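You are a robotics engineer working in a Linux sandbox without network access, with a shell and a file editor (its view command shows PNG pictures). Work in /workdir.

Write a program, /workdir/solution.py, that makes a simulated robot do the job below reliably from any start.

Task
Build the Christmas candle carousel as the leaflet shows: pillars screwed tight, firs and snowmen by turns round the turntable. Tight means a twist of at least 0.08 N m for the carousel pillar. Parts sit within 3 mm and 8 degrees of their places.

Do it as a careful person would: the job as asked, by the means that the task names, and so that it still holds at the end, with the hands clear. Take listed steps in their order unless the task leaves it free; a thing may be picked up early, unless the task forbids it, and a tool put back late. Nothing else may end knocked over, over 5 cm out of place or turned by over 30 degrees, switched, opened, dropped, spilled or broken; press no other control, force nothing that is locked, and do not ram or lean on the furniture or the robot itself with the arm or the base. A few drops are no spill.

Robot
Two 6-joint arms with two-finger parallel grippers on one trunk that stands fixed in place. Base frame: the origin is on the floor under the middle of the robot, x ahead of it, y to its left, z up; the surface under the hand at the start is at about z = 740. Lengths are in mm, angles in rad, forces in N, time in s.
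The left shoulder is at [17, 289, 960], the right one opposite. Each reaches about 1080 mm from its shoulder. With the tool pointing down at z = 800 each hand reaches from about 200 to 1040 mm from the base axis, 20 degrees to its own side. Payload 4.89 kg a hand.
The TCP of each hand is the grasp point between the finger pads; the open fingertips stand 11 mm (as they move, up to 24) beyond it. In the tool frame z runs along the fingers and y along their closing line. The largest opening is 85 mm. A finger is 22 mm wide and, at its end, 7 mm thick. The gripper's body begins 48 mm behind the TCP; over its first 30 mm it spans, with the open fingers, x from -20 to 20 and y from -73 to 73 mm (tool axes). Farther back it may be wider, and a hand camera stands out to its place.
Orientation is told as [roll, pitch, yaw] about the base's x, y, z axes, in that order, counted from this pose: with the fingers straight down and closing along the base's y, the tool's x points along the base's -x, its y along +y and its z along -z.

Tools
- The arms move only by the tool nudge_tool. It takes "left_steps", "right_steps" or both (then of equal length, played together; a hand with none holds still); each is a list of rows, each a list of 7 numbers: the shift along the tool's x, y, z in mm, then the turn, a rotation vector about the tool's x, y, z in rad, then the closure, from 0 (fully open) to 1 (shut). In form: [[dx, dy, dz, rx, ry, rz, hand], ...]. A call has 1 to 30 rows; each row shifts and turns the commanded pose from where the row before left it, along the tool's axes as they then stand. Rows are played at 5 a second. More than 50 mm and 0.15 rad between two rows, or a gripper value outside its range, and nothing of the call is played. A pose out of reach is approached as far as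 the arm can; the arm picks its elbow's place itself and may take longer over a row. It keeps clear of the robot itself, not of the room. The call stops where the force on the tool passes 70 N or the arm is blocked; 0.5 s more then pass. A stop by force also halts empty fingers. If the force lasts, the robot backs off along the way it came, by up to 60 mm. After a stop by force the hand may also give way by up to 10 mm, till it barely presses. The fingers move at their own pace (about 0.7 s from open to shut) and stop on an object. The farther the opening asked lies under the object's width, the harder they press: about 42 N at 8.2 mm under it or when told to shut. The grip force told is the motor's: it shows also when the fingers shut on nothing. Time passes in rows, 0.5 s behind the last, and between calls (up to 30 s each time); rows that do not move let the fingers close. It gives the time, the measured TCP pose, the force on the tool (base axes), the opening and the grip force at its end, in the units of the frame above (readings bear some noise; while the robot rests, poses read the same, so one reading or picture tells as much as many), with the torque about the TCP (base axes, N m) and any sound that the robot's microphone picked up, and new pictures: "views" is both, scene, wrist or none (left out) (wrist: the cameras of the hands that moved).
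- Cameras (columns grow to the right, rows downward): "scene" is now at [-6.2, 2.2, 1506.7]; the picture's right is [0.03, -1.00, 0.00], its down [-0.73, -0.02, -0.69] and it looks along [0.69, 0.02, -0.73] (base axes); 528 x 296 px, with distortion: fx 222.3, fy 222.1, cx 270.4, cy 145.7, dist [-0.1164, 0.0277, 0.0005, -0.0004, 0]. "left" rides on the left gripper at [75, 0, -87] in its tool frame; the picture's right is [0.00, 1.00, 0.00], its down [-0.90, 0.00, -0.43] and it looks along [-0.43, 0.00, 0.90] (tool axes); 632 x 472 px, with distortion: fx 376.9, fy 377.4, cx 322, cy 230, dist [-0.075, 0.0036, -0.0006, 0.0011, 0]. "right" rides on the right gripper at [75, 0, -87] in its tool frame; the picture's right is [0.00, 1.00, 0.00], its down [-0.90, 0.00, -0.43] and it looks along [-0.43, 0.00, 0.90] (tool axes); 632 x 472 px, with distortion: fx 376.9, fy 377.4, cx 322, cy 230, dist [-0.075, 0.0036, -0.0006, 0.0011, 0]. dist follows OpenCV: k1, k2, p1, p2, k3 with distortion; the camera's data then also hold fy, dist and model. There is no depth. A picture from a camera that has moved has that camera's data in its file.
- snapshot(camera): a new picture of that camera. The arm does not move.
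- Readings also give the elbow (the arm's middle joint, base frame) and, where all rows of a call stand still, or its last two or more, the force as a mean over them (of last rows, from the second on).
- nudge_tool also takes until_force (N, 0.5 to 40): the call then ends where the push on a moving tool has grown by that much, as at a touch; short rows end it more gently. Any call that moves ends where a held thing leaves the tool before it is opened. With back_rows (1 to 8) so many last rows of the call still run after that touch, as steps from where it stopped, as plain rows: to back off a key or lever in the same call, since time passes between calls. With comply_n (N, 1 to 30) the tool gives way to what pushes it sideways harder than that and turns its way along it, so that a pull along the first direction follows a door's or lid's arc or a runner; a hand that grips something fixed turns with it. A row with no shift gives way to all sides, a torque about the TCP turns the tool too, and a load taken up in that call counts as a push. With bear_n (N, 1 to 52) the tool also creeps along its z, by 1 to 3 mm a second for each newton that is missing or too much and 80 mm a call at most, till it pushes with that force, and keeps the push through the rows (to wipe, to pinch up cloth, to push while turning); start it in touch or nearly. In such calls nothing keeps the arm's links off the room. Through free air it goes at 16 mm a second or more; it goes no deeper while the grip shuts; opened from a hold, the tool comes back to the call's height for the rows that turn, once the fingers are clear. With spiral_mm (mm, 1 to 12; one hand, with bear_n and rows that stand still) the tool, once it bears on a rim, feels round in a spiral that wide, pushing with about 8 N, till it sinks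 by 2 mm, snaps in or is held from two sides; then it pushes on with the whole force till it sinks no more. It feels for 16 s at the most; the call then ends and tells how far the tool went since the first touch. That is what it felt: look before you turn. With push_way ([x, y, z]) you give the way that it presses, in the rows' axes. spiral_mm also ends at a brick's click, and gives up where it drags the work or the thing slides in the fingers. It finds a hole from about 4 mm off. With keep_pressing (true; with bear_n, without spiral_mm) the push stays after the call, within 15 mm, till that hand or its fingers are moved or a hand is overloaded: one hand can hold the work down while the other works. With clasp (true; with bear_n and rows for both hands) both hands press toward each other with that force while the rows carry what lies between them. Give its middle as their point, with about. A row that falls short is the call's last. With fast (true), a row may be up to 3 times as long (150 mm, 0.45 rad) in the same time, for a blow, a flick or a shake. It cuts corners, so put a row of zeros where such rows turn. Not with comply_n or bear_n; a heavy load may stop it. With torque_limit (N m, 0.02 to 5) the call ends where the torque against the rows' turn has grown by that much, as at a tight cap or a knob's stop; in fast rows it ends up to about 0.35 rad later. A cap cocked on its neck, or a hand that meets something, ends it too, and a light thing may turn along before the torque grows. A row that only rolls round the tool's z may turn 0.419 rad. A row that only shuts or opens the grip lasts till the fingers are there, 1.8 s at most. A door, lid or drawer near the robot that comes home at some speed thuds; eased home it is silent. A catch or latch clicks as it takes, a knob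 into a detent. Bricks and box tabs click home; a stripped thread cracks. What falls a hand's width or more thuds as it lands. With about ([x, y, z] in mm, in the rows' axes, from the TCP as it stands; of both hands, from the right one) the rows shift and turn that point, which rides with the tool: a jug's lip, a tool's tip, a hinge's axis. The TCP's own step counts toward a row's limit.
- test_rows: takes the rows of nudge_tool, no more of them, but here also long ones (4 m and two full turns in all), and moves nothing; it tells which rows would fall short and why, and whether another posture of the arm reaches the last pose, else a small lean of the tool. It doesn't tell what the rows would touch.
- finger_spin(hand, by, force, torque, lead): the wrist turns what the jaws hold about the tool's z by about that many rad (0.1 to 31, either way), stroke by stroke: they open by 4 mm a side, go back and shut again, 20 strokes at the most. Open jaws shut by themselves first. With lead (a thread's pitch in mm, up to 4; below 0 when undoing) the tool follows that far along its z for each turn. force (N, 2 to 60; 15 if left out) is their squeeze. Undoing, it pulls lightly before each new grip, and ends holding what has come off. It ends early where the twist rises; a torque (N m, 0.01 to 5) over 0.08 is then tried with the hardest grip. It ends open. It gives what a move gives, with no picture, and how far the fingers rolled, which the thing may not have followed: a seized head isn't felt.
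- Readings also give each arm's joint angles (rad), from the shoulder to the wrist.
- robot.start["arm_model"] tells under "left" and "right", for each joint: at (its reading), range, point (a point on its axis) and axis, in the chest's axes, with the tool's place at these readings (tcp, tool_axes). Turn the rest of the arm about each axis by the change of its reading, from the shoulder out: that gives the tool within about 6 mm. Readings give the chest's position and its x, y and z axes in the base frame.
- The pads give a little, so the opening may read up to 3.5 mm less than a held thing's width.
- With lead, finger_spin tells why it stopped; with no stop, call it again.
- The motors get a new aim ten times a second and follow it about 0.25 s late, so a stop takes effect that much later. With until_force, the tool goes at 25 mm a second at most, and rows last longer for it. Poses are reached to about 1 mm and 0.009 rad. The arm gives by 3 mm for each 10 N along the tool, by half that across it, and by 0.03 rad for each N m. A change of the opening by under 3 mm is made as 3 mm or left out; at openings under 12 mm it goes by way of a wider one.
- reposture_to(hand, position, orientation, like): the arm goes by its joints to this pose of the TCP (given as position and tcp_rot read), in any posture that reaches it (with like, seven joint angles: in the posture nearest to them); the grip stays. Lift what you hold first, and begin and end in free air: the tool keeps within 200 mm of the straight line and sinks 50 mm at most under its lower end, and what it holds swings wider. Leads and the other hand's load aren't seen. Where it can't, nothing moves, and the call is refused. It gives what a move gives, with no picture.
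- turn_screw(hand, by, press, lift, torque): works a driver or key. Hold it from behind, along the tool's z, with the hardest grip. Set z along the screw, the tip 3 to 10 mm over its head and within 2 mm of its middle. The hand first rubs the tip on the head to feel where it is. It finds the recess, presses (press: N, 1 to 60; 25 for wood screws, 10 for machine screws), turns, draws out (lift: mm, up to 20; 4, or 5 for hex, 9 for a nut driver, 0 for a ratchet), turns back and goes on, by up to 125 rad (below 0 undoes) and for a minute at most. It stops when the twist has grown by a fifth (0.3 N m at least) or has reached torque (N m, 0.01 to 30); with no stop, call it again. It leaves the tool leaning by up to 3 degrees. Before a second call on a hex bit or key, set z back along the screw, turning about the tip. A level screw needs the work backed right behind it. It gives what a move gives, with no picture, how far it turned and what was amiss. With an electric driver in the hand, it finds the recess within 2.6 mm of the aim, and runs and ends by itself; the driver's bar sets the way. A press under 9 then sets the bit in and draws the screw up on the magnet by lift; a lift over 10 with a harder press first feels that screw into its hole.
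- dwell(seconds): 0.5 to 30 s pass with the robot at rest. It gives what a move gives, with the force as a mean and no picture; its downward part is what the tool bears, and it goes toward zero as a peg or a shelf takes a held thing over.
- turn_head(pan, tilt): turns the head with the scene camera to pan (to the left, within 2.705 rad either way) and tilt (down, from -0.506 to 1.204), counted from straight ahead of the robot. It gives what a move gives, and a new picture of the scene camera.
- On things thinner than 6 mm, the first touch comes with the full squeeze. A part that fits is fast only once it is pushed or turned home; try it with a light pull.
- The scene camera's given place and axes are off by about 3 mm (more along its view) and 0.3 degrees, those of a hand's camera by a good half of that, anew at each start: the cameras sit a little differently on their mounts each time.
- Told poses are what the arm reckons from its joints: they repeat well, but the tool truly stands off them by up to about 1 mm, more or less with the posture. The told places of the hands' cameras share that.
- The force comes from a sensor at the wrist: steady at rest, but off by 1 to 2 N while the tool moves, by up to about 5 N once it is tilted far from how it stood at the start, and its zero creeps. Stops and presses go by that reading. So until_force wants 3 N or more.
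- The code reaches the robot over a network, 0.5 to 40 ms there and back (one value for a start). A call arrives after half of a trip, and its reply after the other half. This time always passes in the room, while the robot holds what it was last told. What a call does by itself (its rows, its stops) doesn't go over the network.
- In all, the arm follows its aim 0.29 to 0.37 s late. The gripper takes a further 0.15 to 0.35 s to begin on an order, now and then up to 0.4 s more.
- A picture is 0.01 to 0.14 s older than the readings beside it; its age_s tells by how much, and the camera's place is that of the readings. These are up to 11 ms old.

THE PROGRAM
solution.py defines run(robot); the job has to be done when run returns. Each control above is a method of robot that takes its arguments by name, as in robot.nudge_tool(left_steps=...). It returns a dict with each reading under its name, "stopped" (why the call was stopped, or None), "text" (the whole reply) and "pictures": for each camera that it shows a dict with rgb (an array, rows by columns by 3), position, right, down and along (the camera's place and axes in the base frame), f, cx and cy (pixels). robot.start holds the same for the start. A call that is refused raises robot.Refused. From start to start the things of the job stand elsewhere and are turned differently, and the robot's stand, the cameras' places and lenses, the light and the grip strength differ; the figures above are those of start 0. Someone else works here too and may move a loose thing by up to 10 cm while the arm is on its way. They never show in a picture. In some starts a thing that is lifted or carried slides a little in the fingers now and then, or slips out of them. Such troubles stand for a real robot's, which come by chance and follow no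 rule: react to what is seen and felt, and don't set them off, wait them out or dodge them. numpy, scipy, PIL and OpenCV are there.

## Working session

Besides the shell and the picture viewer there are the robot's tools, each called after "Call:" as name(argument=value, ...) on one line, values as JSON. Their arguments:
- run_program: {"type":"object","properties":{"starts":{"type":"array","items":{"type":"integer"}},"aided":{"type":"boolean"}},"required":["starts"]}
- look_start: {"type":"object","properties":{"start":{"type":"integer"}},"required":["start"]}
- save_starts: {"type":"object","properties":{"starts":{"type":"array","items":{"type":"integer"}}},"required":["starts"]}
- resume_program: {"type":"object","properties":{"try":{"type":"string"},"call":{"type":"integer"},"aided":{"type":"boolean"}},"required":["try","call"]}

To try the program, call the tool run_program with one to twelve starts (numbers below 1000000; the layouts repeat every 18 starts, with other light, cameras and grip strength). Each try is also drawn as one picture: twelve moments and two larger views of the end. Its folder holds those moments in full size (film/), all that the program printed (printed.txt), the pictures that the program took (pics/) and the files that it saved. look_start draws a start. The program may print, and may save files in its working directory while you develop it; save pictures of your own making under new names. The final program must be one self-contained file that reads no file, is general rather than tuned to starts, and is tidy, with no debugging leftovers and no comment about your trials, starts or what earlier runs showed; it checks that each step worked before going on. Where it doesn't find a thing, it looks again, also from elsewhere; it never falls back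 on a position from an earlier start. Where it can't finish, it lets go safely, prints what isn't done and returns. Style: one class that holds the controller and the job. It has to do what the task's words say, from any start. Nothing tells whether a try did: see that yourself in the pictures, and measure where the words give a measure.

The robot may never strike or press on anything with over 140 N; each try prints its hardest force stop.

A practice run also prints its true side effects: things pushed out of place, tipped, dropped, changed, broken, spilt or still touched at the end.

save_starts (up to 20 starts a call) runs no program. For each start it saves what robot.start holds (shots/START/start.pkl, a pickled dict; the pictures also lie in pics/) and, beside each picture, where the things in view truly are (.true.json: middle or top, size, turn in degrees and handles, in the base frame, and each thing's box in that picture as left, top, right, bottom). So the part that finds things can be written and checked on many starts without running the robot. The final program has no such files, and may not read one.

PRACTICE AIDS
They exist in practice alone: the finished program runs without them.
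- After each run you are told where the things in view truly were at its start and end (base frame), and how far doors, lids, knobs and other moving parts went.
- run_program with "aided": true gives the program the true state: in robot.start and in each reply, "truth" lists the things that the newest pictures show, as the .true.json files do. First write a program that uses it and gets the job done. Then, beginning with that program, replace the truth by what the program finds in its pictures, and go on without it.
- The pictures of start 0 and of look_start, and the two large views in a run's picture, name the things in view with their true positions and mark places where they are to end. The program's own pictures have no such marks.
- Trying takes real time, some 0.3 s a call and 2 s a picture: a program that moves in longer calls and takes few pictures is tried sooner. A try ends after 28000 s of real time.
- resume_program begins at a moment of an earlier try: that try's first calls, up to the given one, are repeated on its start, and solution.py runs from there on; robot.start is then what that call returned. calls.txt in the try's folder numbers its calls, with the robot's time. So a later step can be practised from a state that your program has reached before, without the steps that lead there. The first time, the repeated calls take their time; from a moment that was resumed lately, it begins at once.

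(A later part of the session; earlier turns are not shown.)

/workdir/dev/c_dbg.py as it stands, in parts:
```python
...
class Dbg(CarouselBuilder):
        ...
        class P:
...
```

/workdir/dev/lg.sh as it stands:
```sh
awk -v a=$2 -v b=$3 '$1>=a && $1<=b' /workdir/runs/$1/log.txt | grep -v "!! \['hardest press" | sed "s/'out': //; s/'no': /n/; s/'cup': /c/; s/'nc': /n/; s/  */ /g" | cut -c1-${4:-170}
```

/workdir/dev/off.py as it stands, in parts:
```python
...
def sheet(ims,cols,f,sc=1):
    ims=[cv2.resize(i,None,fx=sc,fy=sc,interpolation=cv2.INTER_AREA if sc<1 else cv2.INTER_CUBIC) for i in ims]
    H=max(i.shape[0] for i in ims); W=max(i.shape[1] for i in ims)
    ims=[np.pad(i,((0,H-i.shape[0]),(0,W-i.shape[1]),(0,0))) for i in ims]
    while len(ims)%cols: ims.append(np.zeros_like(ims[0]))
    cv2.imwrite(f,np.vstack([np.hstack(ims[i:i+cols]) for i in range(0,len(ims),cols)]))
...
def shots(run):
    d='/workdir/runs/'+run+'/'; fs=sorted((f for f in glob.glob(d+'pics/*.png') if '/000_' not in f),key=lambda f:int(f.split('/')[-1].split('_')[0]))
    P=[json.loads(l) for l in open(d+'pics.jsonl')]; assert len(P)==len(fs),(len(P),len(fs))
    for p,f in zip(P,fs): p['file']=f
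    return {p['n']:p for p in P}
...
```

Call:
run_program(starts=[72,73,75,76,77,79,80,81,82,83,86,89], aided=true)

```text
start 72: the program ran to its end; ended at 957 s after 473 calls; force stops 0; side effects: none; picture: runs/019_start72/film.png
truly, at the start (base frame, mm): carousel base middle [713.0, -68.0, 755.0], turned -105.0 degrees; finial middle [849.0, 279.0, 754.0], turned -177.0 degrees; finial middle [870.0, -87.0, 754.0], turned 179.0 degrees; carousel turntable middle [820.0, -277.0, 835.0], turned 59.0 degrees; wooden fir middle [658.0, -225.0, 768.0], turned 178.0 degrees; wooden snowman middle [540.0, 68.0, 767.0], turned -154.0 degrees; wooden fir middle [639.0, -362.0, 768.0], turned -145.0 degrees; wooden snowman middle [665.0, -312.0, 767.0], turned -125.0 degrees; carousel bridge middle [560.0, -93.0, 746.0], turned -81.0 degrees; fan wheel middle [647.0, 215.0, 760.0], turned -32.0 degrees; short candle middle [612.0, -253.0, 771.0], turned 57.0 degrees; short candle middle [483.0, -312.0, 771.0], turned -29.0 degrees; short candle middle [545.0, -300.0, 775.0], turned -90.0 degrees; short candle middle [566.0, -406.0, 771.0], turned 83.0 degrees; carousel pillar middle [819.0, 122.0, 814.0], turned -89.0 degrees; carousel pillar middle [867.0, 177.0, 814.0], turned -54.0 degrees
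truly, at the end (base frame, mm): carousel base middle [712.0, -66.0, 755.0], turned -109.0 degrees; finial middle [849.0, 279.0, 754.0], turned -177.0 degrees; finial middle [870.0, -87.0, 754.0], turned 179.0 degrees; carousel turntable middle [712.0, -66.0, 856.0], turned -19.0 degrees; wooden fir middle [743.0, -77.0, 794.0], turned -26.0 degrees; wooden snowman middle [723.0, -36.0, 793.0], turned 48.0 degrees; wooden fir middle [640.0, -273.0, 751.0], turned 149.0 degrees; wooden snowman middle [701.0, -97.0, 793.0], turned -92.0 degrees; carousel bridge middle [560.0, -93.0, 746.0], turned -81.0 degrees; fan wheel middle [647.0, 215.0, 760.0], turned -32.0 degrees; short candle middle [612.0, -253.0, 771.0], turned 57.0 degrees; short candle middle [483.0, -312.0, 771.0], turned -29.0 degrees; short candle middle [545.0, -300.0, 775.0], turned -90.0 degrees; short candle middle [566.0, -406.0, 771.0], turned 83.0 degrees; carousel pillar middle [733.0, -4.0, 833.0], turned -99.0 degrees; carousel pillar middle [690.0, -128.0, 833.0], turned -76.0 degrees
Setback: the fir slipped out
Setback: no grip picks up the fallen fir
Setback: no grip picks up the fallen fir
Setback: no grip picks up the fallen fir
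Setback: no grip picks up the fallen fir
Setback: no grip picks up the fallen fir
Setback: no grip picks up the fallen fir
Setback: no grip picks up the fallen fir
Not done: fir, candle, candle, candle, candle, bridge, finial, finial, fan

start 73: the program ran to its end; ended at 937 s after 473 calls; force stops 0; side effects: none; picture: runs/019_start73/film.png
truly, at the start (base frame, mm): carousel base middle [821.0, 32.0, 755.0], turned -94.0 degrees; finial middle [681.0, 85.0, 754.0], turned 57.0 degrees; finial middle [854.0, 223.0, 754.0], turned -147.0 degrees; carousel turntable middle [898.0, -163.0, 835.0], turned -79.0 degrees; wooden fir middle [665.0, -53.0, 768.0], turned -138.0 degrees; wooden snowman middle [676.0, 164.0, 767.0], turned 75.0 degrees; wooden fir middle [846.0, -262.0, 768.0], turned 67.0 degrees; wooden snowman middle [668.0, 11.0, 767.0], turned -134.0 degrees; carousel bridge middle [572.0, 28.0, 746.0], turned -115.0 degrees; fan wheel middle [655.0, 409.0, 760.0], turned -15.0 degrees; short candle middle [745.0, -168.0, 771.0], turned -50.0 degrees; short candle middle [586.0, -142.0, 775.0], turned -101.0 degrees; short candle middle [696.0, -101.0, 771.0], turned -143.0 degrees; short candle middle [595.0, -282.0, 771.0], turned 49.0 degrees; carousel pillar middle [798.0, 177.0, 814.0], turned -73.0 degrees; carousel pillar middle [722.0, 252.0, 814.0], turned -83.0 degrees
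truly, at the end (base frame, mm): carousel base middle [821.0, 32.0, 755.0], turned -96.0 degrees; finial middle [827.0, 97.0, 910.0], turned 118.0 degrees; carousel turntable middle [821.0, 32.0, 856.0], turned 174.0 degrees; wooden fir middle [853.0, 28.0, 794.0], turned 65.0 degrees; wooden snowman middle [824.0, 63.0, 793.0], turned -22.0 degrees; wooden fir middle [789.0, 35.0, 794.0], turned 67.0 degrees; wooden snowman middle [818.0, -1.0, 793.0], turned -37.0 degrees; carousel bridge middle [821.0, 31.0, 889.0], turned 84.0 degrees; fan wheel middle [821.0, 31.0, 951.0], turned -45.0 degrees; short candle middle [866.0, -24.0, 789.0], turned -80.0 degrees; short candle middle [775.0, 87.0, 789.0], turned -78.0 degrees; short candle middle [876.0, 77.0, 789.0], turned -99.0 degrees; short candle middle [765.0, -14.0, 789.0], turned 72.0 degrees; carousel pillar middle [827.0, 97.0, 833.0], turned -80.0 degrees; carousel pillar middle [814.0, -34.0, 833.0], turned -161.0 degrees
Setback: the pillar slipped out
The carousel is built.

start 75: the program ran to its end; ended at 1187 s after 597 calls; force stops 0; side effects: none; picture: runs/019_start75/film.png
truly, at the start (base frame, mm): carousel base middle [689.0, 115.0, 755.0], turned 7.0 degrees; finial middle [627.0, -112.0, 754.0], turned 165.0 degrees; finial middle [858.0, 247.0, 754.0], turned 145.0 degrees; carousel turntable middle [768.0, -133.0, 835.0], turned -171.0 degrees; wooden fir middle [838.0, 71.0, 768.0], turned -119.0 degrees; wooden snowman middle [804.0, -51.0, 767.0], turned 78.0 degrees; wooden fir middle [659.0, -246.0, 768.0], turned 38.0 degrees; wooden snowman middle [509.0, 51.0, 767.0], turned -163.0 degrees; carousel bridge middle [492.0, -117.0, 746.0], turned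 88.0 degrees; fan wheel middle [652.0, 332.0, 760.0], turned -98.0 degrees; short candle middle [608.0, -19.0, 771.0], turned 177.0 degrees; short candle middle [601.0, -60.0, 771.0], turned -121.0 degrees; short candle middle [676.0, -82.0, 771.0], turned 109.0 degrees; short candle middle [619.0, -292.0, 771.0], turned -109.0 degrees; carousel pillar middle [859.0, 178.0, 814.0], turned -84.0 degrees; carousel pillar middle [796.0, 275.0, 814.0], turned -114.0 degrees
truly, at the end (base frame, mm): carousel base middle [688.0, 116.0, 755.0], turned 4.0 degrees; finial middle [622.0, 112.0, 910.0], turned -164.0 degrees; finial middle [753.0, 120.0, 910.0], turned 145.0 degrees; carousel turntable middle [688.0, 116.0, 856.0], turned -179.0 degrees; wooden fir middle [687.0, 147.0, 794.0], turned 100.0 degrees; wooden snowman middle [720.0, 116.0, 793.0], turned -128.0 degrees; wooden fir middle [688.0, 84.0, 794.0], turned 114.0 degrees; wooden snowman middle [656.0, 115.0, 793.0], turned -137.0 degrees; carousel bridge middle [687.0, 115.0, 889.0], turned 3.0 degrees; fan wheel middle [688.0, 115.0, 951.0], turned -121.0 degrees; short candle middle [742.0, 68.0, 789.0], turned -122.0 degrees; short candle middle [640.0, 62.0, 789.0], turned -76.0 degrees; short candle middle [735.0, 169.0, 789.0], turned 27.0 degrees; short candle middle [634.0, 163.0, 789.0], turned -169.0 degrees; carousel pillar middle [754.0, 120.0, 833.0], turned -94.0 degrees; carousel pillar middle [622.0, 111.0, 833.0], turned -130.0 degrees
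Setback: the turntable slipped out
Setback: the turntable slipped out
Setback: the turntable slipped out
Setback: the fingers met something at the bridge
The carousel is built.

start 76: the program ran to its end; ended at 1182 s after 576 calls; force stops 0; side effects: none; picture: runs/019_start76/film.png
truly, at the start (base frame, mm): carousel base middle [713.0, 71.0, 755.0], turned -92.0 degrees; finial middle [817.0, 379.0, 754.0], turned 46.0 degrees; finial middle [830.0, 227.0, 754.0], turned -148.0 degrees; carousel turntable middle [835.0, -167.0, 835.0], turned 176.0 degrees; wooden fir middle [802.0, -79.0, 768.0], turned -152.0 degrees; wooden snowman middle [850.0, -48.0, 767.0], turned 59.0 degrees; wooden fir middle [714.0, -327.0, 768.0], turned -7.0 degrees; wooden snowman middle [498.0, -340.0, 767.0], turned -155.0 degrees; carousel bridge middle [532.0, 68.0, 746.0], turned 60.0 degrees; fan wheel middle [643.0, 335.0, 760.0], turned -109.0 degrees; short candle middle [725.0, -126.0, 771.0], turned 86.0 degrees; short candle middle [497.0, -147.0, 771.0], turned 132.0 degrees; short candle middle [609.0, -269.0, 771.0], turned -70.0 degrees; short candle middle [621.0, -359.0, 771.0], turned -128.0 degrees; carousel pillar middle [859.0, 99.0, 814.0], turned -60.0 degrees; carousel pillar middle [842.0, 165.0, 814.0], turned -89.0 degrees
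truly, at the end (base frame, mm): carousel base middle [716.0, 73.0, 755.0], turned -96.0 degrees; finial middle [722.0, 139.0, 910.0], turned 121.0 degrees; carousel turntable middle [715.0, 74.0, 856.0], turned 83.0 degrees; wooden fir middle [683.0, 77.0, 794.0], turned -79.0 degrees; wooden snowman middle [712.0, 42.0, 793.0], turned 132.0 degrees; wooden fir middle [748.0, 70.0, 794.0], turned 158.0 degrees; wooden snowman middle [719.0, 105.0, 793.0], turned 154.0 degrees; carousel bridge middle [716.0, 73.0, 889.0], turned 84.0 degrees; fan wheel middle [715.0, 74.0, 951.0], turned -132.0 degrees; short candle middle [772.0, 119.0, 789.0], turned -41.0 degrees; short candle middle [761.0, 18.0, 789.0], turned 155.0 degrees; short candle middle [660.0, 28.0, 789.0], turned 130.0 degrees; short candle middle [670.0, 129.0, 789.0], turned -158.0 degrees; carousel pillar middle [709.0, 8.0, 833.0], turned -69.0 degrees; carousel pillar middle [722.0, 139.0, 833.0], turned -82.0 degrees
Setback: the pillar slipped out
Setback: the fir slipped out
Setback: the candle slipped out
The carousel is built.

start 77: the program ran to its end; ended at 1184 s after 544 calls; force stops 0; side effects: none; picture: runs/019_start77/film.png
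truly, at the start (base frame, mm): carousel base middle [792.0, -11.0, 755.0], turned -89.0 degrees; finial middle [801.0, 118.0, 754.0], turned -178.0 degrees; finial middle [949.0, 168.0, 754.0], turned -151.0 degrees; carousel turntable middle [931.0, -189.0, 835.0], turned -130.0 degrees; wooden fir middle [765.0, -133.0, 768.0], turned -89.0 degrees; wooden snowman middle [716.0, -430.0, 767.0], turned -52.0 degrees; wooden fir middle [776.0, -401.0, 768.0], turned 59.0 degrees; wooden snowman middle [865.0, -297.0, 767.0], turned 9.0 degrees; carousel bridge middle [644.0, -17.0, 746.0], turned -78.0 degrees; fan wheel middle [770.0, 385.0, 760.0], turned 175.0 degrees; short candle middle [730.0, -291.0, 771.0], turned -150.0 degrees; short candle middle [708.0, -209.0, 771.0], turned -44.0 degrees; short candle middle [590.0, -219.0, 771.0], turned 111.0 degrees; short candle middle [786.0, -314.0, 771.0], turned -83.0 degrees; carousel pillar middle [825.0, 229.0, 814.0], turned -91.0 degrees; carousel pillar middle [878.0, 226.0, 814.0], turned -62.0 degrees
truly, at the end (base frame, mm): carousel base middle [791.0, -15.0, 755.0], turned -91.0 degrees; finial middle [801.0, 118.0, 754.0], turned -178.0 degrees; finial middle [949.0, 168.0, 754.0], turned -151.0 degrees; carousel turntable middle [791.0, -15.0, 856.0], turned 178.0 degrees; wooden fir middle [823.0, -16.0, 794.0], turned 43.0 degrees; wooden snowman middle [792.0, 17.0, 793.0], turned -123.0 degrees; wooden fir middle [759.0, -13.0, 794.0], turned 67.0 degrees; wooden snowman middle [790.0, -46.0, 793.0], turned 103.0 degrees; carousel bridge middle [644.0, -17.0, 746.0], turned -78.0 degrees; fan wheel middle [770.0, 385.0, 760.0], turned 175.0 degrees; short candle middle [842.0, -66.0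, 789.0], turned 0.0 degrees; short candle middle [843.0, 35.0, 789.0], turned -164.0 degrees; short candle middle [741.0, 37.0, 789.0], turned 118.0 degrees; short candle middle [761.0, -65.0, 779.0], turned -85.0 degrees; carousel pillar middle [792.0, 51.0, 833.0], turned -100.0 degrees; carousel pillar middle [790.0, -81.0, 833.0], turned -77.0 degrees
Setback: the candle slipped out
Setback: no grip picks up the fallen candle
Setback: no grip picks up the fallen candle
Setback: no grip picks up the fallen candle
Setback: no grip picks up the fallen candle
Setback: no grip picks up the fallen candle
Setback: no grip picks up the fallen candle
Setback: no grip picks up the fallen candle
Not done: candle, bridge, finial, finial, fan

start 79: the program ran to its end; ended at 855 s after 417 calls; force stops 0; side effects: none; picture: runs/019_start79/film.png
truly, at the start (base frame, mm): carousel base middle [685.0, 2.0, 755.0], turned -87.0 degrees; finial middle [788.0, 150.0, 754.0], turned -128.0 degrees; finial middle [569.0, 137.0, 754.0], turned 42.0 degrees; carousel turntable middle [760.0, -241.0, 835.0], turned 150.0 degrees; wooden fir middle [638.0, -161.0, 768.0], turned 6.0 degrees; wooden snowman middle [817.0, -96.0, 767.0], turned 20.0 degrees; wooden fir middle [609.0, -332.0, 768.0], turned 5.0 degrees; wooden snowman middle [556.0, -119.0, 767.0], turned 101.0 degrees; carousel bridge middle [524.0, -7.0, 746.0], turned -91.0 degrees; fan wheel middle [613.0, 277.0, 760.0], turned -72.0 degrees; short candle middle [490.0, -151.0, 771.0], turned -132.0 degrees; short candle middle [650.0, -249.0, 771.0], turned 160.0 degrees; short candle middle [482.0, -292.0, 771.0], turned 87.0 degrees; short candle middle [535.0, -363.0, 771.0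], turned -144.0 degrees; carousel pillar middle [743.0, 171.0, 814.0], turned -77.0 degrees; carousel pillar middle [764.0, 241.0, 814.0], turned -63.0 degrees
truly, at the end (base frame, mm): carousel base middle [686.0, 5.0, 755.0], turned -89.0 degrees; finial middle [685.0, 71.0, 910.0], turned 149.0 degrees; carousel turntable middle [686.0, 5.0, 856.0], turned 91.0 degrees; wooden fir middle [718.0, 6.0, 794.0], turned 163.0 degrees; wooden snowman middle [686.0, 37.0, 793.0], turned -77.0 degrees; wooden fir middle [654.0, 4.0, 794.0], turned 18.0 degrees; wooden snowman middle [687.0, -27.0, 793.0], turned 145.0 degrees; carousel bridge middle [687.0, 5.0, 889.0], turned -89.0 degrees; fan wheel middle [686.0, 5.0, 951.0], turned -94.0 degrees; short candle middle [736.0, 57.0, 789.0], turned 123.0 degrees; short candle middle [738.0, -46.0, 789.0], turned -50.0 degrees; short candle middle [636.0, -47.0, 789.0], turned 117.0 degrees; short candle middle [634.0, 55.0, 789.0], turned -143.0 degrees; carousel pillar middle [687.0, -61.0, 833.0], turned -102.0 degrees; carousel pillar middle [685.0, 71.0, 833.0], turned -80.0 degrees; card holder middle [545.0, -230.0, 749.0], turned -90.0 degrees
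The carousel is built.

start 80: the program ran to its end; ended at 2434 s after 1270 calls; force stops 0; side effects: none; picture: runs/019_start80/film.png
truly, at the start (base frame, mm): carousel base middle [881.0, -52.0, 755.0], turned 162.0 degrees; finial middle [698.0, 90.0, 754.0], turned 60.0 degrees; finial middle [593.0, 48.0, 754.0], turned -117.0 degrees; carousel turntable middle [926.0, -241.0, 835.0], turned -87.0 degrees; wooden fir middle [681.0, -151.0, 768.0], turned 92.0 degrees; wooden snowman middle [599.0, -110.0, 767.0], turned 12.0 degrees; wooden fir middle [718.0, -284.0, 768.0], turned -71.0 degrees; wooden snowman middle [931.0, -379.0, 767.0], turned -27.0 degrees; carousel bridge middle [654.0, -57.0, 746.0], turned -1.0 degrees; fan wheel middle [658.0, 228.0, 760.0], turned 90.0 degrees; short candle middle [593.0, -265.0, 771.0], turned -39.0 degrees; short candle middle [659.0, -218.0, 775.0], turned 67.0 degrees; short candle middle [651.0, -298.0, 775.0], turned -96.0 degrees; short candle middle [606.0, -391.0, 771.0], turned 24.0 degrees; carousel pillar middle [792.0, 138.0, 814.0], turned -54.0 degrees; carousel pillar middle [957.0, 181.0, 814.0], turned -84.0 degrees
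truly, at the end (base frame, mm): carousel base middle [884.0, -50.0, 755.0], turned 160.0 degrees; finial middle [698.0, 90.0, 754.0], turned 60.0 degrees; finial middle [593.0, 48.0, 754.0], turned -117.0 degrees; carousel turntable middle [884.0, -50.0, 856.0], turned -111.0 degrees; wooden fir middle [895.0, -19.0, 794.0], turned -52.0 degrees; wooden snowman middle [914.0, -61.0, 793.0], turned 146.0 degrees; wooden fir middle [873.0, -80.0, 794.0], turned -5.0 degrees; wooden snowman middle [854.0, -39.0, 793.0], turned 4.0 degrees; carousel bridge middle [634.0, -50.0, 746.0], turned 0.0 degrees; fan wheel middle [658.0, 228.0, 760.0], turned 90.0 degrees; short candle middle [854.0, 16.0, 789.0], turned -76.0 degrees; short candle middle [949.0, -19.0, 789.0], turned 28.0 degrees; short candle middle [914.0, -116.0, 789.0], turned -23.0 degrees; short candle middle [819.0, -81.0, 789.0], turned 77.0 degrees; carousel pillar middle [822.0, -27.0, 833.0], turned -60.0 degrees; carousel pillar middle [946.0, -72.0, 833.0], turned -102.0 degrees
Setback: the snowman slipped out
Setback: the bridge is not held where it should be
Not done: bridge, finial, finial, fan

start 81: the program ran to its end; ended at 1076 s after 500 calls; force stops 0; side effects: none; picture: runs/019_start81/film.png
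truly, at the start (base frame, mm): carousel base middle [740.0, 14.0, 755.0], turned -93.0 degrees; finial middle [936.0, 141.0, 754.0], turned -159.0 degrees; finial middle [916.0, -10.0, 754.0], turned -81.0 degrees; carousel turntable middle [895.0, -190.0, 835.0], turned 52.0 degrees; wooden fir middle [869.0, -50.0, 768.0], turned 88.0 degrees; wooden snowman middle [674.0, -207.0, 767.0], turned -131.0 degrees; wooden fir middle [763.0, -230.0, 768.0], turned -96.0 degrees; wooden snowman middle [688.0, -298.0, 767.0], turned 120.0 degrees; carousel bridge middle [587.0, 51.0, 746.0], turned 89.0 degrees; fan wheel middle [623.0, 360.0, 760.0], turned -78.0 degrees; short candle middle [648.0, -140.0, 771.0], turned -146.0 degrees; short candle middle [702.0, -138.0, 771.0], turned -59.0 degrees; short candle middle [545.0, -198.0, 771.0], turned -70.0 degrees; short candle middle [784.0, -151.0, 771.0], turned 6.0 degrees; carousel pillar middle [814.0, 153.0, 814.0], turned -95.0 degrees; carousel pillar middle [747.0, 207.0, 814.0], turned -97.0 degrees
truly, at the end (base frame, mm): carousel base middle [737.0, 19.0, 755.0], turned -97.0 degrees; finial middle [936.0, 141.0, 754.0], turned -159.0 degrees; finial middle [916.0, -10.0, 754.0], turned -81.0 degrees; carousel turntable middle [737.0, 19.0, 856.0], turned 173.0 degrees; wooden fir middle [705.0, 23.0, 794.0], turned 73.0 degrees; wooden snowman middle [728.0, -108.0, 751.0], turned -70.0 degrees; wooden fir middle [763.0, -230.0, 768.0], turned -96.0 degrees; wooden snowman middle [741.0, 51.0, 793.0], turned 12.0 degrees; carousel bridge middle [587.0, 51.0, 746.0], turned 89.0 degrees; fan wheel middle [623.0, 360.0, 760.0], turned -78.0 degrees; short candle middle [648.0, -140.0, 771.0],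 turned -146.0 degrees; short candle middle [702.0, -138.0, 771.0], turned -59.0 degrees; short candle middle [545.0, -198.0, 771.0], turned -70.0 degrees; short candle middle [784.0, -151.0, 771.0], turned 6.0 degrees; carousel pillar middle [744.0, 85.0, 833.0], turned -105.0 degrees; carousel pillar middle [729.0, -46.0, 833.0], turned -113.0 degrees
Setback: the snowman slipped out
Setback: no grip picks up the fallen snowman
Setback: no grip picks up the fallen snowman
Setback: no grip picks up the fallen snowman
Setback: no grip picks up the fallen snowman
Setback: no grip picks up the fallen snowman
Setback: no grip picks up the fallen snowman
Setback: no grip picks up the fallen snowman
Setback: no grip picks up the fallen snowman
Not done: snowman, fir, candle, candle, candle, candle, bridge, finial, finial, fan

start 82: the program ran to its end; ended at 1167 s after 574 calls; force stops 0; side effects: none; picture: runs/019_start82/film.png
truly, at the start (base frame, mm): carousel base middle [784.0, 34.0, 755.0], turned -2.0 degrees; finial middle [732.0, 225.0, 754.0], turned 135.0 degrees; finial middle [738.0, 275.0, 754.0], turned 6.0 degrees; carousel turntable middle [819.0, -237.0, 835.0], turned -40.0 degrees; wooden fir middle [651.0, -70.0, 768.0], turned -85.0 degrees; wooden snowman middle [719.0, -248.0, 767.0], turned 39.0 degrees; wooden fir middle [718.0, -149.0, 768.0], turned -84.0 degrees; wooden snowman middle [555.0, -335.0, 767.0], turned 122.0 degrees; carousel bridge middle [560.0, 133.0, 746.0], turned 36.0 degrees; fan wheel middle [557.0, 343.0, 760.0], turned 163.0 degrees; short candle middle [482.0, -58.0, 771.0], turned -165.0 degrees; short candle middle [586.0, -63.0, 771.0], turned -9.0 degrees; short candle middle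 [654.0, -217.0, 771.0], turned -119.0 degrees; short candle middle [481.0, -219.0, 771.0], turned 86.0 degrees; carousel pillar middle [790.0, 180.0, 814.0], turned -118.0 degrees; carousel pillar middle [801.0, 271.0, 814.0], turned -111.0 degrees
truly, at the end (base frame, mm): carousel base middle [786.0, 36.0, 755.0], turned -2.0 degrees; finial middle [852.0, 34.0, 910.0], turned 97.0 degrees; finial middle [721.0, 38.0, 910.0], turned -14.0 degrees; carousel turntable middle [786.0, 37.0, 856.0], turned -1.0 degrees; wooden fir middle [787.0, 69.0, 794.0], turned 156.0 degrees; wooden snowman middle [819.0, 36.0, 793.0], turned -149.0 degrees; wooden fir middle [786.0, 5.0, 794.0], turned -17.0 degrees; wooden snowman middle [754.0, 37.0, 793.0], turned 121.0 degrees; carousel bridge middle [786.0, 37.0, 889.0], turned -1.0 degrees; fan wheel middle [787.0, 37.0, 951.0], turned 141.0 degrees; short candle middle [836.0, -16.0, 789.0], turned -98.0 degrees; short candle middle [734.0, -13.0, 789.0], turned -41.0 degrees; short candle middle [839.0, 86.0, 789.0], turned 172.0 degrees; short candle middle [737.0, 89.0, 789.0], turned 70.0 degrees; carousel pillar middle [852.0, 35.0, 833.0], turned -125.0 degrees; carousel pillar middle [720.0, 38.0, 833.0], turned -132.0 degrees
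Setback: the candle slipped out
Setback: the fingers did not close on the finial
The carousel is built.

start 83: the program ran to its end; ended at 1544 s after 711 calls; force stops 0; side effects: none; picture: runs/019_start83/film.png
truly, at the start (base frame, mm): carousel base middle [813.0, -48.0, 755.0], turned 167.0 degrees; finial middle [900.0, 170.0, 754.0], turned -20.0 degrees; finial middle [917.0, 126.0, 754.0], turned 92.0 degrees; carousel turntable middle [863.0, -255.0, 835.0], turned 129.0 degrees; wooden fir middle [666.0, -240.0, 768.0], turned 86.0 degrees; wooden snowman middle [739.0, -297.0, 767.0], turned 33.0 degrees; wooden fir middle [756.0, -350.0, 768.0], turned -83.0 degrees; wooden snowman middle [669.0, -118.0, 767.0], turned -17.0 degrees; carousel bridge middle [578.0, -14.0, 746.0], turned 60.0 degrees; fan wheel middle [672.0, 228.0, 760.0], turned -151.0 degrees; short candle middle [615.0, -157.0, 771.0], turned 134.0 degrees; short candle middle [538.0, -252.0, 771.0], turned -99.0 degrees; short candle middle [653.0, -304.0, 771.0], turned -152.0 degrees; short candle middle [722.0, -437.0, 771.0], turned -121.0 degrees; carousel pillar middle [801.0, 91.0, 814.0], turned -87.0 degrees; carousel pillar middle [858.0, 106.0, 814.0], turned -71.0 degrees
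truly, at the end (base frame, mm): carousel base middle [816.0, -46.0, 755.0], turned 163.0 degrees; finial middle [900.0, 170.0, 754.0], turned -20.0 degrees; finial middle [917.0, 126.0, 754.0], turned 92.0 degrees; carousel turntable middle [816.0, -46.0, 856.0], turned 75.0 degrees; wooden fir middle [824.0, -15.0, 794.0], turned 3.0 degrees; wooden snowman middle [785.0, -38.0, 793.0], turned 28.0 degrees; wooden fir middle [808.0, -77.0, 794.0], turned -7.0 degrees; wooden snowman middle [847.0, -54.0, 793.0], turned 115.0 degrees; carousel bridge middle [578.0, -14.0, 746.0], turned 60.0 degrees; fan wheel middle [672.0, 228.0, 760.0], turned -151.0 degrees; short candle middle [620.0, -1.0, 748.0], turned -43.0 degrees; short candle middle [850.0, -110.0, 789.0], turned -24.0 degrees; short candle middle [880.0, -12.0, 789.0], turned -159.0 degrees; short candle middle [783.0, 18.0, 789.0], turned 179.0 degrees; carousel pillar middle [753.0, -27.0, 833.0], turned -96.0 degrees; carousel pillar middle [879.0, -65.0, 833.0], turned -87.0 degrees
Setback: the snowman slipped out
Setback: the snowman slipped out
Setback: the candle slipped out
Setback: no grip picks up the fallen candle
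Setback: no grip picks up the fallen candle
Setback: no grip picks up the fallen candle
Setback: no grip picks up the fallen candle
Setback: no grip picks up the fallen candle
Setback: no grip picks up the fallen candle
Setback: no grip picks up the fallen candle
Setback: no grip picks up the fallen candle
Not done: candle, bridge, finial, finial, fan

start 86: the program ran to its end; ended at 950 s after 479 calls; force stops 0; side effects: none; picture: runs/019_start86/film.png
truly, at the start (base frame, mm): carousel base middle [771.0, -65.0, 755.0], turned -162.0 degrees; finial middle [540.0, 66.0, 754.0], turned 172.0 degrees; finial middle [788.0, 257.0, 754.0], turned -157.0 degrees; carousel turntable middle [851.0, -279.0, 835.0], turned -18.0 degrees; wooden fir middle [677.0, -218.0, 768.0], turned -53.0 degrees; wooden snowman middle [616.0, -423.0, 767.0], turned -96.0 degrees; wooden fir middle [757.0, -348.0, 768.0], turned -120.0 degrees; wooden snowman middle [768.0, -469.0, 767.0], turned 36.0 degrees; carousel bridge middle [606.0, 10.0, 746.0], turned -77.0 degrees; fan wheel middle [660.0, 221.0, 760.0], turned -109.0 degrees; short candle middle [622.0, -130.0, 771.0], turned 128.0 degrees; short candle middle [533.0, -233.0, 771.0], turned -59.0 degrees; short candle middle [555.0, -288.0, 771.0], turned -63.0 degrees; short candle middle [749.0, -257.0, 771.0], turned -61.0 degrees; carousel pillar middle [909.0, 99.0, 814.0], turned -86.0 degrees; carousel pillar middle [829.0, 85.0, 814.0], turned -93.0 degrees
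truly, at the end (base frame, mm): carousel base middle [776.0, -66.0, 755.0], turned -162.0 degrees; finial middle [713.0, -87.0, 910.0], turned 149.0 degrees; finial middle [839.0, -46.0, 910.0], turned -142.0 degrees; carousel turntable middle [776.0, -66.0, 856.0], turned 18.0 degrees; wooden fir middle [766.0, -35.0, 794.0], turned -127.0 degrees; wooden snowman middle [807.0, -56.0, 793.0], turned 107.0 degrees; wooden fir middle [786.0, -96.0, 794.0], turned -8.0 degrees; wooden snowman middle [746.0, -76.0, 793.0], turned 62.0 degrees; carousel bridge middle [776.0, -66.0, 889.0], turned -162.0 degrees; fan wheel middle [776.0, -66.0, 951.0], turned -131.0 degrees; short candle middle [809.0, -2.0, 789.0], turned 69.0 degrees; short candle middle [743.0, -131.0, 789.0], turned 30.0 degrees; short candle middle [712.0, -33.0, 789.0], turned -60.0 degrees; short candle middle [840.0, -99.0, 789.0], turned 74.0 degrees; carousel pillar middle [713.0, -86.0, 833.0], turned -113.0 degrees; carousel pillar middle [839.0, -46.0, 833.0], turned -99.0 degrees
Setback: the pillar slipped out
Setback: the candle slipped out
The carousel is built.

start 89: the program ran to its end; ended at 977 s after 466 calls; force stops 0; side effects: none; picture: runs/019_start89/film.png
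truly, at the start (base frame, mm): carousel base middle [870.0, 59.0, 755.0], turned -97.0 degrees; finial middle [1024.0, -43.0, 754.0], turned -127.0 degrees; finial middle [728.0, 125.0, 754.0], turned -36.0 degrees; carousel turntable middle [915.0, -140.0, 835.0], turned -90.0 degrees; wooden fir middle [814.0, -98.0, 768.0], turned 126.0 degrees; wooden snowman middle [797.0, -224.0, 767.0], turned -118.0 degrees; wooden fir middle [890.0, -234.0, 768.0], turned 149.0 degrees; wooden snowman middle [1025.0, -122.0, 767.0], turned 79.0 degrees; carousel bridge middle [648.0, 55.0, 746.0], turned -80.0 degrees; fan wheel middle [749.0, 348.0, 760.0], turned 63.0 degrees; short candle middle [751.0, -70.0, 771.0], turned 51.0 degrees; short candle middle [664.0, -77.0, 771.0], turned 161.0 degrees; short candle middle [794.0, -268.0, 771.0], turned 108.0 degrees; short candle middle [746.0, -237.0, 771.0], turned 19.0 degrees; carousel pillar middle [835.0, 198.0, 814.0], turned -110.0 degrees; carousel pillar middle [962.0, 209.0, 814.0], turned -97.0 degrees
truly, at the end (base frame, mm): carousel base middle [843.0, 50.0, 755.0], turned -105.0 degrees; finial middle [825.0, -14.0, 910.0], turned -74.0 degrees; finial middle [860.0, 114.0, 910.0], turned 54.0 degrees; carousel turntable middle [843.0, 50.0, 856.0], turned 163.0 degrees; wooden fir middle [873.0, 40.0, 794.0], turned -85.0 degrees; wooden snowman middle [852.0, 81.0, 793.0], turned -112.0 degrees; wooden fir middle [812.0, 59.0, 794.0], turned 133.0 degrees; wooden snowman middle [833.0, 19.0, 793.0], turned 177.0 degrees; carousel bridge middle [843.0, 50.0, 889.0], turned 75.0 degrees; fan wheel middle [843.0, 50.0, 951.0], turned 40.0 degrees; short candle middle [905.0, 87.0, 789.0], turned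 83.0 degrees; short candle middle [878.0, -12.0, 789.0], turned 161.0 degrees; short candle middle [780.0, 14.0, 789.0], turned 122.0 degrees; short candle middle [806.0, 113.0, 789.0], turned 34.0 degrees; carousel pillar middle [860.0, 114.0, 833.0], turned -116.0 degrees; carousel pillar middle [826.0, -13.0, 833.0], turned -117.0 degrees
The carousel is built.
```

```bash
cd /workdir; grep -E "INJECT|identify|leant|left the tool" runs/019_start*/log.txt | sed 's/runs.019_start//; s/.log.txt//; s/  */ /g' | awk '!(/identify/ && seen[$1 $5]++>1)' | cut -c1-170; cat > /tmp/t3.py <<'E'
exec(open('/workdir/dev/off.py').read())
ims=[]
for s in (72,77,81,83):
    run=f'019_start{s}'; P=shots(run); ns=[n for n in P if 'identify' in P[n]['whys']][-3:]
    ims+=[cv2.imread(P[n]['file'])[::-1,::-1] for n in ns[:2]]
sheet(ims,4,'/workdir/dev/o.png',0.7)
E
python3 /tmp/t3.py
```

```text
72: 257 506.1 INJECT fir [660.1, -220.6, 995.8]
72: 291 566.1 identify fir [641.4, -272.6, 750.4] True mid [641.3, -273.1, 750.1] lean 100.45 bearing -122.69 sup 0.82 true d[-1.3, 0.2, 0.9] z731.0 tilt102 yaw149.0
72: 321 632.2 identify fir [641.2, -272.7, 751.1] True mid [641.1, -273.2, 750.8] lean 101.34 bearing -122.81 sup 0.79 true d[-1.0, 0.3, 0.3] z731.0 tilt102 yaw149.0
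73: 95 190.3 INJECT pillar [774.2, 95.7, 838.6]
73: 129 252.7 identify pillar [775.0, 94.7, 843.6] True mid [774.7, 95.1, 846.1] lean 0.0 bearing 0.0 sup 0.79 true d[0.3, 0.9, -0.7] z771.0 tilt0 yaw-79.0
75: 151 302.0 INJECT turntable [703.4, 61.7, 814.6]
75: 186 370.1 identify turntable [689.9, 64.2, 837.1] True mid [687.4, 61.5, 858.3] lean 10.36 bearing -176.44 sup 0.85 true d[0.8, -0.5, 0.7] z756.0 tilt10 yaw-159.0
75: 206 416.2 INJECT turntable [585.7, 164.5, 993.0]
75: 240 477.4 identify turntable [525.0, 162.5, 833.8] True mid [525.3, 161.4, 833.8] lean 0.0 bearing 0.0 sup 0.96 true d[0.7, -0.4, 0.1] z740.0 tilt0 yaw-142.0
75: 249 498.1 INJECT turntable [552.0, 154.9, 994.1]
75: 520 1029.7 identify bridge [477.5, -145.0, 746.0] True mid [477.4, -144.5, 746.0] lean 0.0 bearing 89.05 sup 1.0 true d[1.6, 0.5, 0.0] z740.0 tilt0 yaw89.0
76: 42 86.5 INJECT pillar [717.2, 138.6, 814.4]
76: 70 138.6 identify pillar [716.8, 138.6, 836.5] True mid [716.8, 138.6, 837.2] lean 0.0 bearing 0.0 sup 0.92 true d[-0.8, -1.6, 0.1] z762.0 tilt0 yaw-78.0
76: 228 462.6 INJECT fir [784.6, -52.9, 996.4]
76: 264 533.8 identify fir [804.7, -78.8, 750.7] True mid [803.9, -80.9, 749.7] lean 102.24 bearing -64.61 sup 0.77 true d[-0.9, -0.0, 1.3] z731.0 tilt102 yaw-157.0
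76: 393 801.2 INJECT candle [633.2, -124.8, 870.5]
76: 429 870.4 identify candle [655.7, -91.3, 748.8] True mid [653.4, -92.1, 748.6] lean 90.0 bearing 55.48 sup 0.98 true d[-0.2, -1.6, -0.6] z737.0 tilt90 yaw-35.0
76: 466 952.7 identify candle [562.2, -12.7, 748.6] True mid [563.0, -12.2, 748.2] lean 90.0 bearing -179.72 sup 0.97 true d[0.6, -0.8, -0.2] z737.0 tilt90 yaw90.0
77: 327 671.5 INJECT candle [738.6, -65.7, 813.7]
77: 362 734.4 identify candle [762.2, -65.8, 776.1] True mid [763.8, -65.8, 779.9] lean 89.2 bearing 3.51 sup 0.9 true d[-2.4, 0.8, -0.9] z767.0 tilt89 yaw-85.0
77: 392 807.5 identify candle [761.3, -66.0, 776.6] True mid [763.6, -65.8, 780.1] lean 90.0 bearing 3.07 sup 0.86 true d[-2.2, 0.8, -1.1] z767.0 tilt89 yaw-85.0
80: 281 563.0 INJECT snowman [933.1, -378.4, 816.2]
80: 315 627.8 identify snowman [917.6, -406.4, 768.4] True mid [923.2, -423.6, 751.3] lean 90.0 bearing -101.63 sup 0.88 true d[-1.4, -1.1, -0.3] z738.0 tilt90 yaw-11.0
81: 184 369.9 INJECT snowman [673.9, -127.1, 817.0]
81: 220 444.1 identify snowman [728.0, -107.4, 750.4] True mid [729.0, -107.6, 751.1] lean 90.0 bearing 19.96 sup 0.83 true d[-0.2, -0.1, -0.1] z736.0 tilt90 yaw-70.0
81: 294 603.4 identify snowman [728.0, -107.6, 749.9] True mid [729.2, -107.4, 750.8] lean 90.0 bearing 20.11 sup 0.81 true d[-0.5, -0.3, 0.2] z736.0 tilt90 yaw-70.0
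82: 335 667.2 INJECT candle [588.2, -61.8, 886.3]
82: 371 734.6 identify candle [577.5, -35.0, 771.1] True mid [584.6, -21.0, 748.2] lean 90.0 bearing 93.3 sup 0.96 true d[-0.6, -1.6, -0.2] z739.0 tilt90 yaw4.0
82: 529 1074.1 identify finial [770.0, 355.0, 754.4] True mid [770.2, 354.2, 754.4] lean 0.0 bearing 0.0 sup 0.96 true d[-1.2, -1.2, -0.4] z740.0 tilt0 yaw1.0
83: 225 466.4 INJECT snowman [807.2, -76.2, 817.4]
83: 259 531.5 identify snowman [809.6, -75.5, 789.9] True mid [808.4, -76.7, 794.2] lean 0.0 bearing 0.0 sup 0.86 true d[-1.4, 0.7, -0.4] z766.0 tilt0 yaw24.0
83: 307 614.7 INJECT snowman [774.2, -186.1, 817.3]
83: 341 679.8 identify snowman [751.3, -159.0, 750.4] True mid [750.1, -159.2, 751.0] lean 90.0 bearing 131.61 sup 0.88 true d[-0.6, -0.3, 0.0] z738.0 tilt90 yaw41.0
83: 409 813.3 INJECT candle [691.0, -116.4, 994.2]
83: 443 872.5 identify candle [621.2, -0.6, 748.4] True mid [620.8, -0.4, 748.6] lean 90.0 bearing 46.53 sup 0.9 true d[-0.6, -0.3, -0.6] z737.0 tilt90 yaw-43.0
83: 529 1066.6 identify candle [622.1, -0.2, 748.4] True mid [620.9, -0.4, 748.6] lean 90.0 bearing 46.31 sup 0.94 true d[-0.6, -0.4, -0.6] z737.0 tilt90 yaw-43.0
86: 97 204.4 INJECT pillar [709.5, -85.4, 839.1]
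86: 130 264.3 identify pillar [710.9, -84.8, 815.6] True mid [709.7, -85.4, 836.2] lean 0.0 bearing 0.0 sup 0.84 true d[-0.7, -0.6, 1.2] z762.0 tilt0 yaw-113.0
86: 365 724.9 INJECT candle [711.5, -32.0, 855.1]
86: 399 784.1 identify candle [712.8, -33.5, 790.0] True mid [711.9, -32.2, 789.8] lean 0.0 bearing 0.0 sup 0.7 true d[0.1, -0.8, -0.4] z758.0 tilt0 yaw-60.0
```

View /workdir/dev/o.png

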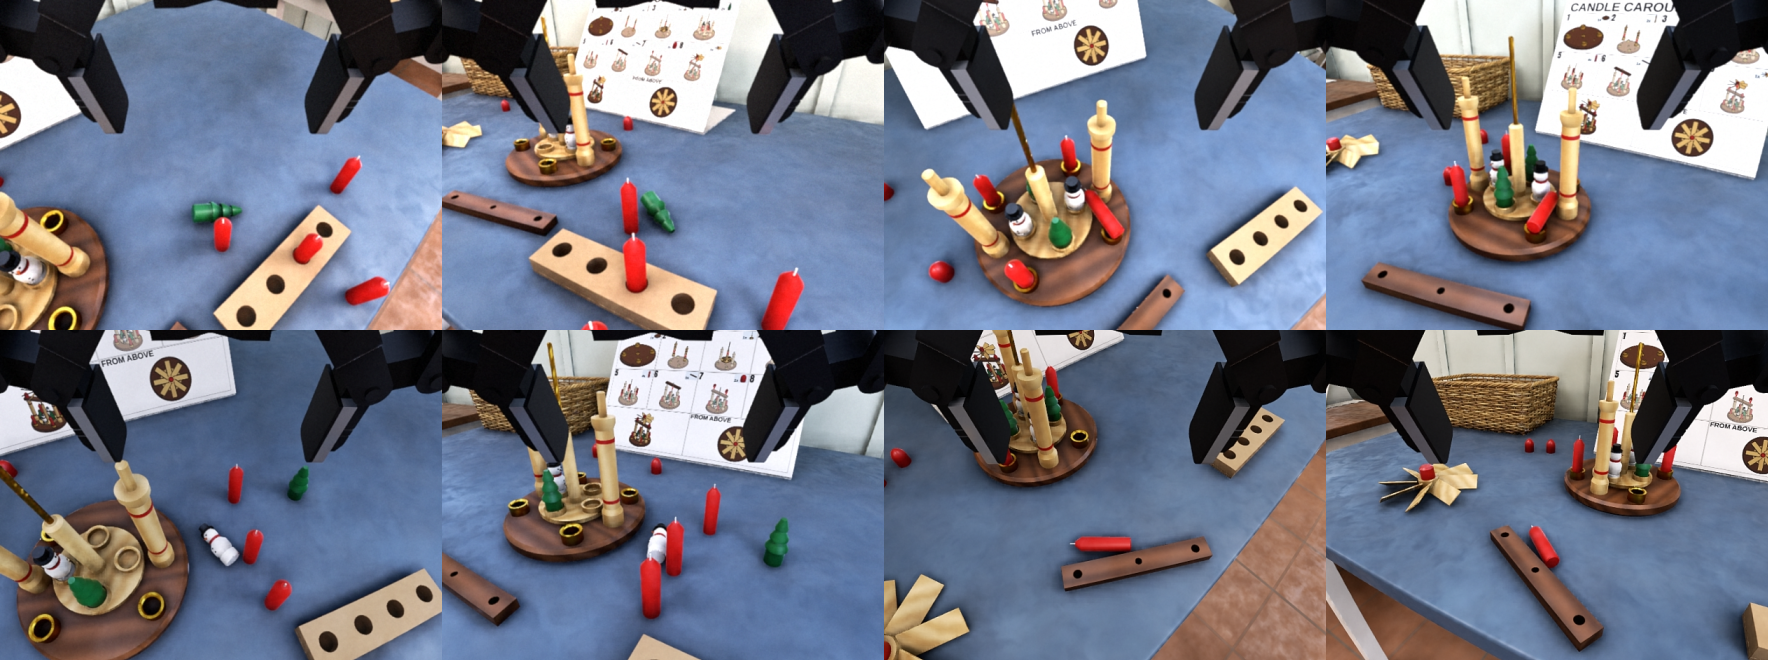

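```bash
cd /workdir; grep -n "STEP fill bridge" runs/019_start80/log.txt | head -3; n=$(grep "STEP fill bridge" runs/019_start80/log.txt | head -1 | awk '{print $1}'); sh dev/lg.sh 019_start80 $n $((n+95)) 175 | grep -v settle; echo; sh dev/lg.sh 019_start75 478 492 | head
```

```text
221: 440  885.3  STEP fill bridge
229: 453  911.0  STEP fill bridge
237: 465  932.6  STEP fill bridge
 440 885.3 base [885.0, -49.1, 740.0] 159.98 moved [0.2, 0.1, -0.0] -0.01 {0.81, n399, c0.73, n59}
 440 885.3 STEP fill bridge
 440 885.3 plan bridge [655.0, -55.0, 740.0] None 0.11
 440 885.3 STEP restand bridge
 440 885.3 plan bridge [655.0, -55.0, 740.0] ('right', 0, 7, -72, 21.8, [-0.0, 0.0, -0.0, 0.0]) 0.44
 440 885.3 plan bridge [645.0, -122.5, 744.0] ('right', 0.3, 7, 30, 22.1, [0.0, 0.3, -0.35, 0.3]) 0.24
 443 891.6 sight bridge [655.3, -56.3, 740.0] moved [0.3, -1.3, 0.0] {0.97, n308} true d[-1.3, -0.7, 0.0] z740.0 tilt0 yaw-1.0
 449 901.1 held bridge d [0.5, 0.5, -1.9] w 24.0 {0.69, n0} true d[-1.6, -0.3, 2.2] z778.0 tilt0 yaw-1.0
 453 911.0 STEP fill bridge
 453 911.0 plan bridge [646.4, -121.4, 740.0] None 0.44
 453 911.0 STEP restand bridge
 453 911.0 plan bridge [646.4, -121.4, 740.0] ('right', 0, 7, -72, 12.5, [-0.01, 0.0, 0.0, 0.0]) 1.4
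 453 911.0 plan bridge [640.0, -122.5, 744.0] ('right', 0.3, 7, 30, 13.7, [0.0, 0.3, -0.35, 0.3]) 0.96
 456 914.6 sight bridge [646.0, -121.5, 740.0] moved [-0.4, -0.1, 0.0] {0.96, n309} true d[-1.0, -0.5, 0.0] z740.0 tilt0 yaw0.0
 461 923.1 held bridge d [0.4, 0.1, -1.5] w 24.0 {0.72, n0} true d[-1.8, -0.9, 1.7] z777.0 tilt0 yaw0.0
 465 932.6 STEP fill bridge
 465 932.6 plan bridge [641.4, -123.0, 740.0] None 0.25
 465 932.6 STEP restand bridge
 465 932.6 plan bridge [641.4, -123.0, 740.0] ('right', 0, 7, -72, 12.5, [-0.0, 0.0, -0.0, 0.0]) 0.45
 465 932.6 plan bridge [637.5, -122.5, 744.0] ('right', 0.3, 7, 30, 14.8, [0.0, 0.3, -0.35, 0.3]) 0.34
 468 936.3 sight bridge [640.8, -122.7, 740.0] moved [-0.6, 0.3, 0.0] {0.96, n309} true d[-0.8, -0.3, 0.0] z740.0 tilt0 yaw0.0
 473 944.6 held bridge d [0.2, 0.9, -2.2] w 24.0 {0.73, n0} true d[-1.5, -0.3, 2.3] z778.0 tilt0 yaw0.0
 477 953.9 STEP fill bridge
 477 953.9 plan bridge [636.9, -121.7, 740.0] None 0.35
 477 953.9 STEP restand bridge
 477 953.9 plan bridge [636.9, -121.7, 740.0] ('right', 0, 7, -72, 12.5, [-0.01, 0.0, -0.0, 0.0]) 1.29
 477 953.9 plan bridge [635.0, -122.5, 744.0] ('right', 0.3, 7, 30, 14.2, [-0.0, 0.3, -0.35, 0.3]) 0.77
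 480 957.7 sight bridge [636.5, -121.8, 740.0] moved [-0.4, -0.1, 0.0] {0.96, n307} true d[-0.5, -0.2, 0.0] z740.0 tilt0 yaw0.0
 485 966.0 held bridge d [0.4, 0.2, -2.0] w 24.0 {0.71, n0} true d[-1.4, -0.1, 2.0] z778.0 tilt0 yaw0.0
 489 975.2 STEP fill bridge
 489 975.2 plan bridge [635.1, -122.5, 740.0] None 0.41
 489 975.2 STEP restand bridge
 489 975.2 plan bridge [635.1, -122.5, 740.0] ('right', 0, 7, 0, 12.9, [-0.0, 0.0, 0.0, 0.0]) 0.64
 489 975.2 plan bridge [635.0, -122.5, 744.0] ('right', 0.3, 7, 30, 15.2, [-0.0, 0.3, -0.35, 0.3]) 0.3
 492 980.5 sight bridge [634.6, -122.1, 740.0] moved [-0.5, 0.4, 0.0] {0.97, n437} true d[-0.6, -0.9, 0.0] z740.0 tilt0 yaw0.0
 497 988.8 held bridge d [-0.1, 0.6, -0.4] w 24.0 {0.94, n395} true d[-0.8, -0.9, 0.4] z778.0 tilt1 yaw0.0
 501 998.9 STEP fill bridge
 501 998.9 plan bridge [634.5, -122.0, 740.0] None 0.24
 501 998.9 STEP restand bridge
 501 998.9 plan bridge [634.5, -122.0, 740.0] ('right', 0, 7, -72, 12.6, [-0.0, 0.0, -0.0, 0.0]) 0.67
 501 998.9 plan bridge [635.0, -122.5, 744.0] ('right', 0.3, 7, 30, 14.8, [-0.0, 0.3, -0.35, 0.3]) 0.46
 504 1004.5 sight bridge [634.4, -121.9, 740.0] moved [-0.1, 0.1, 0.0] {0.97, n305} true d[-0.4, -1.1, 0.0] z740.0 tilt0 yaw0.0
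 509 1013.3 held bridge d [0.6, 0.5, -1.6] w 24.0 {0.71, n0} true d[-1.4, -0.3, 2.0] z778.0 tilt0 yaw0.0
 513 1023.2 STEP fill bridge
 513 1023.2 plan bridge [635.6, -121.8, 740.0] None 0.28
 513 1023.2 STEP restand bridge
 513 1023.2 plan bridge [635.6, -121.8, 740.0] ('right', 0, 7, -72, 12.3, [-0.0, 0.0, -0.0, 0.0]) 0.3
 513 1023.2 plan bridge [635.0, -122.5, 744.0] ('right', 0.3, 7, 30, 14.5, [-0.0, 0.3, -0.35, 0.3]) 0.31
 516 1026.6 sight bridge [635.0, -122.0, 740.0] moved [-0.6, -0.2, 0.0] {0.96, n308} true d[-1.0, -0.0, 0.0] z740.0 tilt0 yaw0.0
 521 1034.7 held bridge d [0.6, 0.2, -1.6] w 24.0 {0.68, n0} true d[-1.1, -0.5, 1.9] z778.0 tilt0 yaw0.0
 525 1044.5 STEP fill bridge
 525 1044.5 plan bridge [635.8, -122.7, 740.0] None 0.32
 525 1044.5 STEP restand bridge
 525 1044.5 plan bridge [635.8, -122.7, 740.0] ('right', 0, 7, -72, 12.8, [0.0, 0.0, -0.0, 0.0]) 0.94
 525 1044.5 plan bridge [635.0, -122.5, 744.0] ('right', 0.3, 7, 30, 15.0, [-0.0, 0.3, -0.35, 0.3]) 0.81
 528 1048.2 sight bridge [635.3, -122.2, 740.0] moved [-0.5, 0.5, 0.0] {0.96, n309} true d[-1.3, -0.8, 0.0] z740.0 tilt0 yaw0.0
 533 1056.2 held bridge d [0.4, 0.5, -2.4] w 24.0 {0.62, n0} true d[-1.5, -0.6, 2.2] z778.0 tilt0 yaw0.0
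 533 1056.2 SETBACK the bridge is not held where it should be
 533 1056.2 STEP free_hands 

 480 943.4 base [686.3, 115.4, 739.9] 3.5 moved [-0.2, 0.2, 0.0] -0.01 {0.8, n398, c0.8, n61}
 480 943.4 STEP fill bridge
 480 943.4 plan bridge [490.0, -115.0, 740.0] None 0.22
 480 943.4 STEP restand bridge
 480 943.4 plan bridge [490.0, -115.0, 740.0] None 0.41
 480 943.4 plan bridge [490.0, -115.0, 740.0] None 0.54
 480 943.4 plan bridge [490.0, -115.0, 740.0] None 0.52
 480 943.4 plan bridge [490.0, -115.0, 740.0] None 0.41
 480 943.4 plan bridge [490.0, -115.0, 740.0] None 0.19
 480 943.4 plan bridge [490.0, -115.0, 740.0] None 0.36
```

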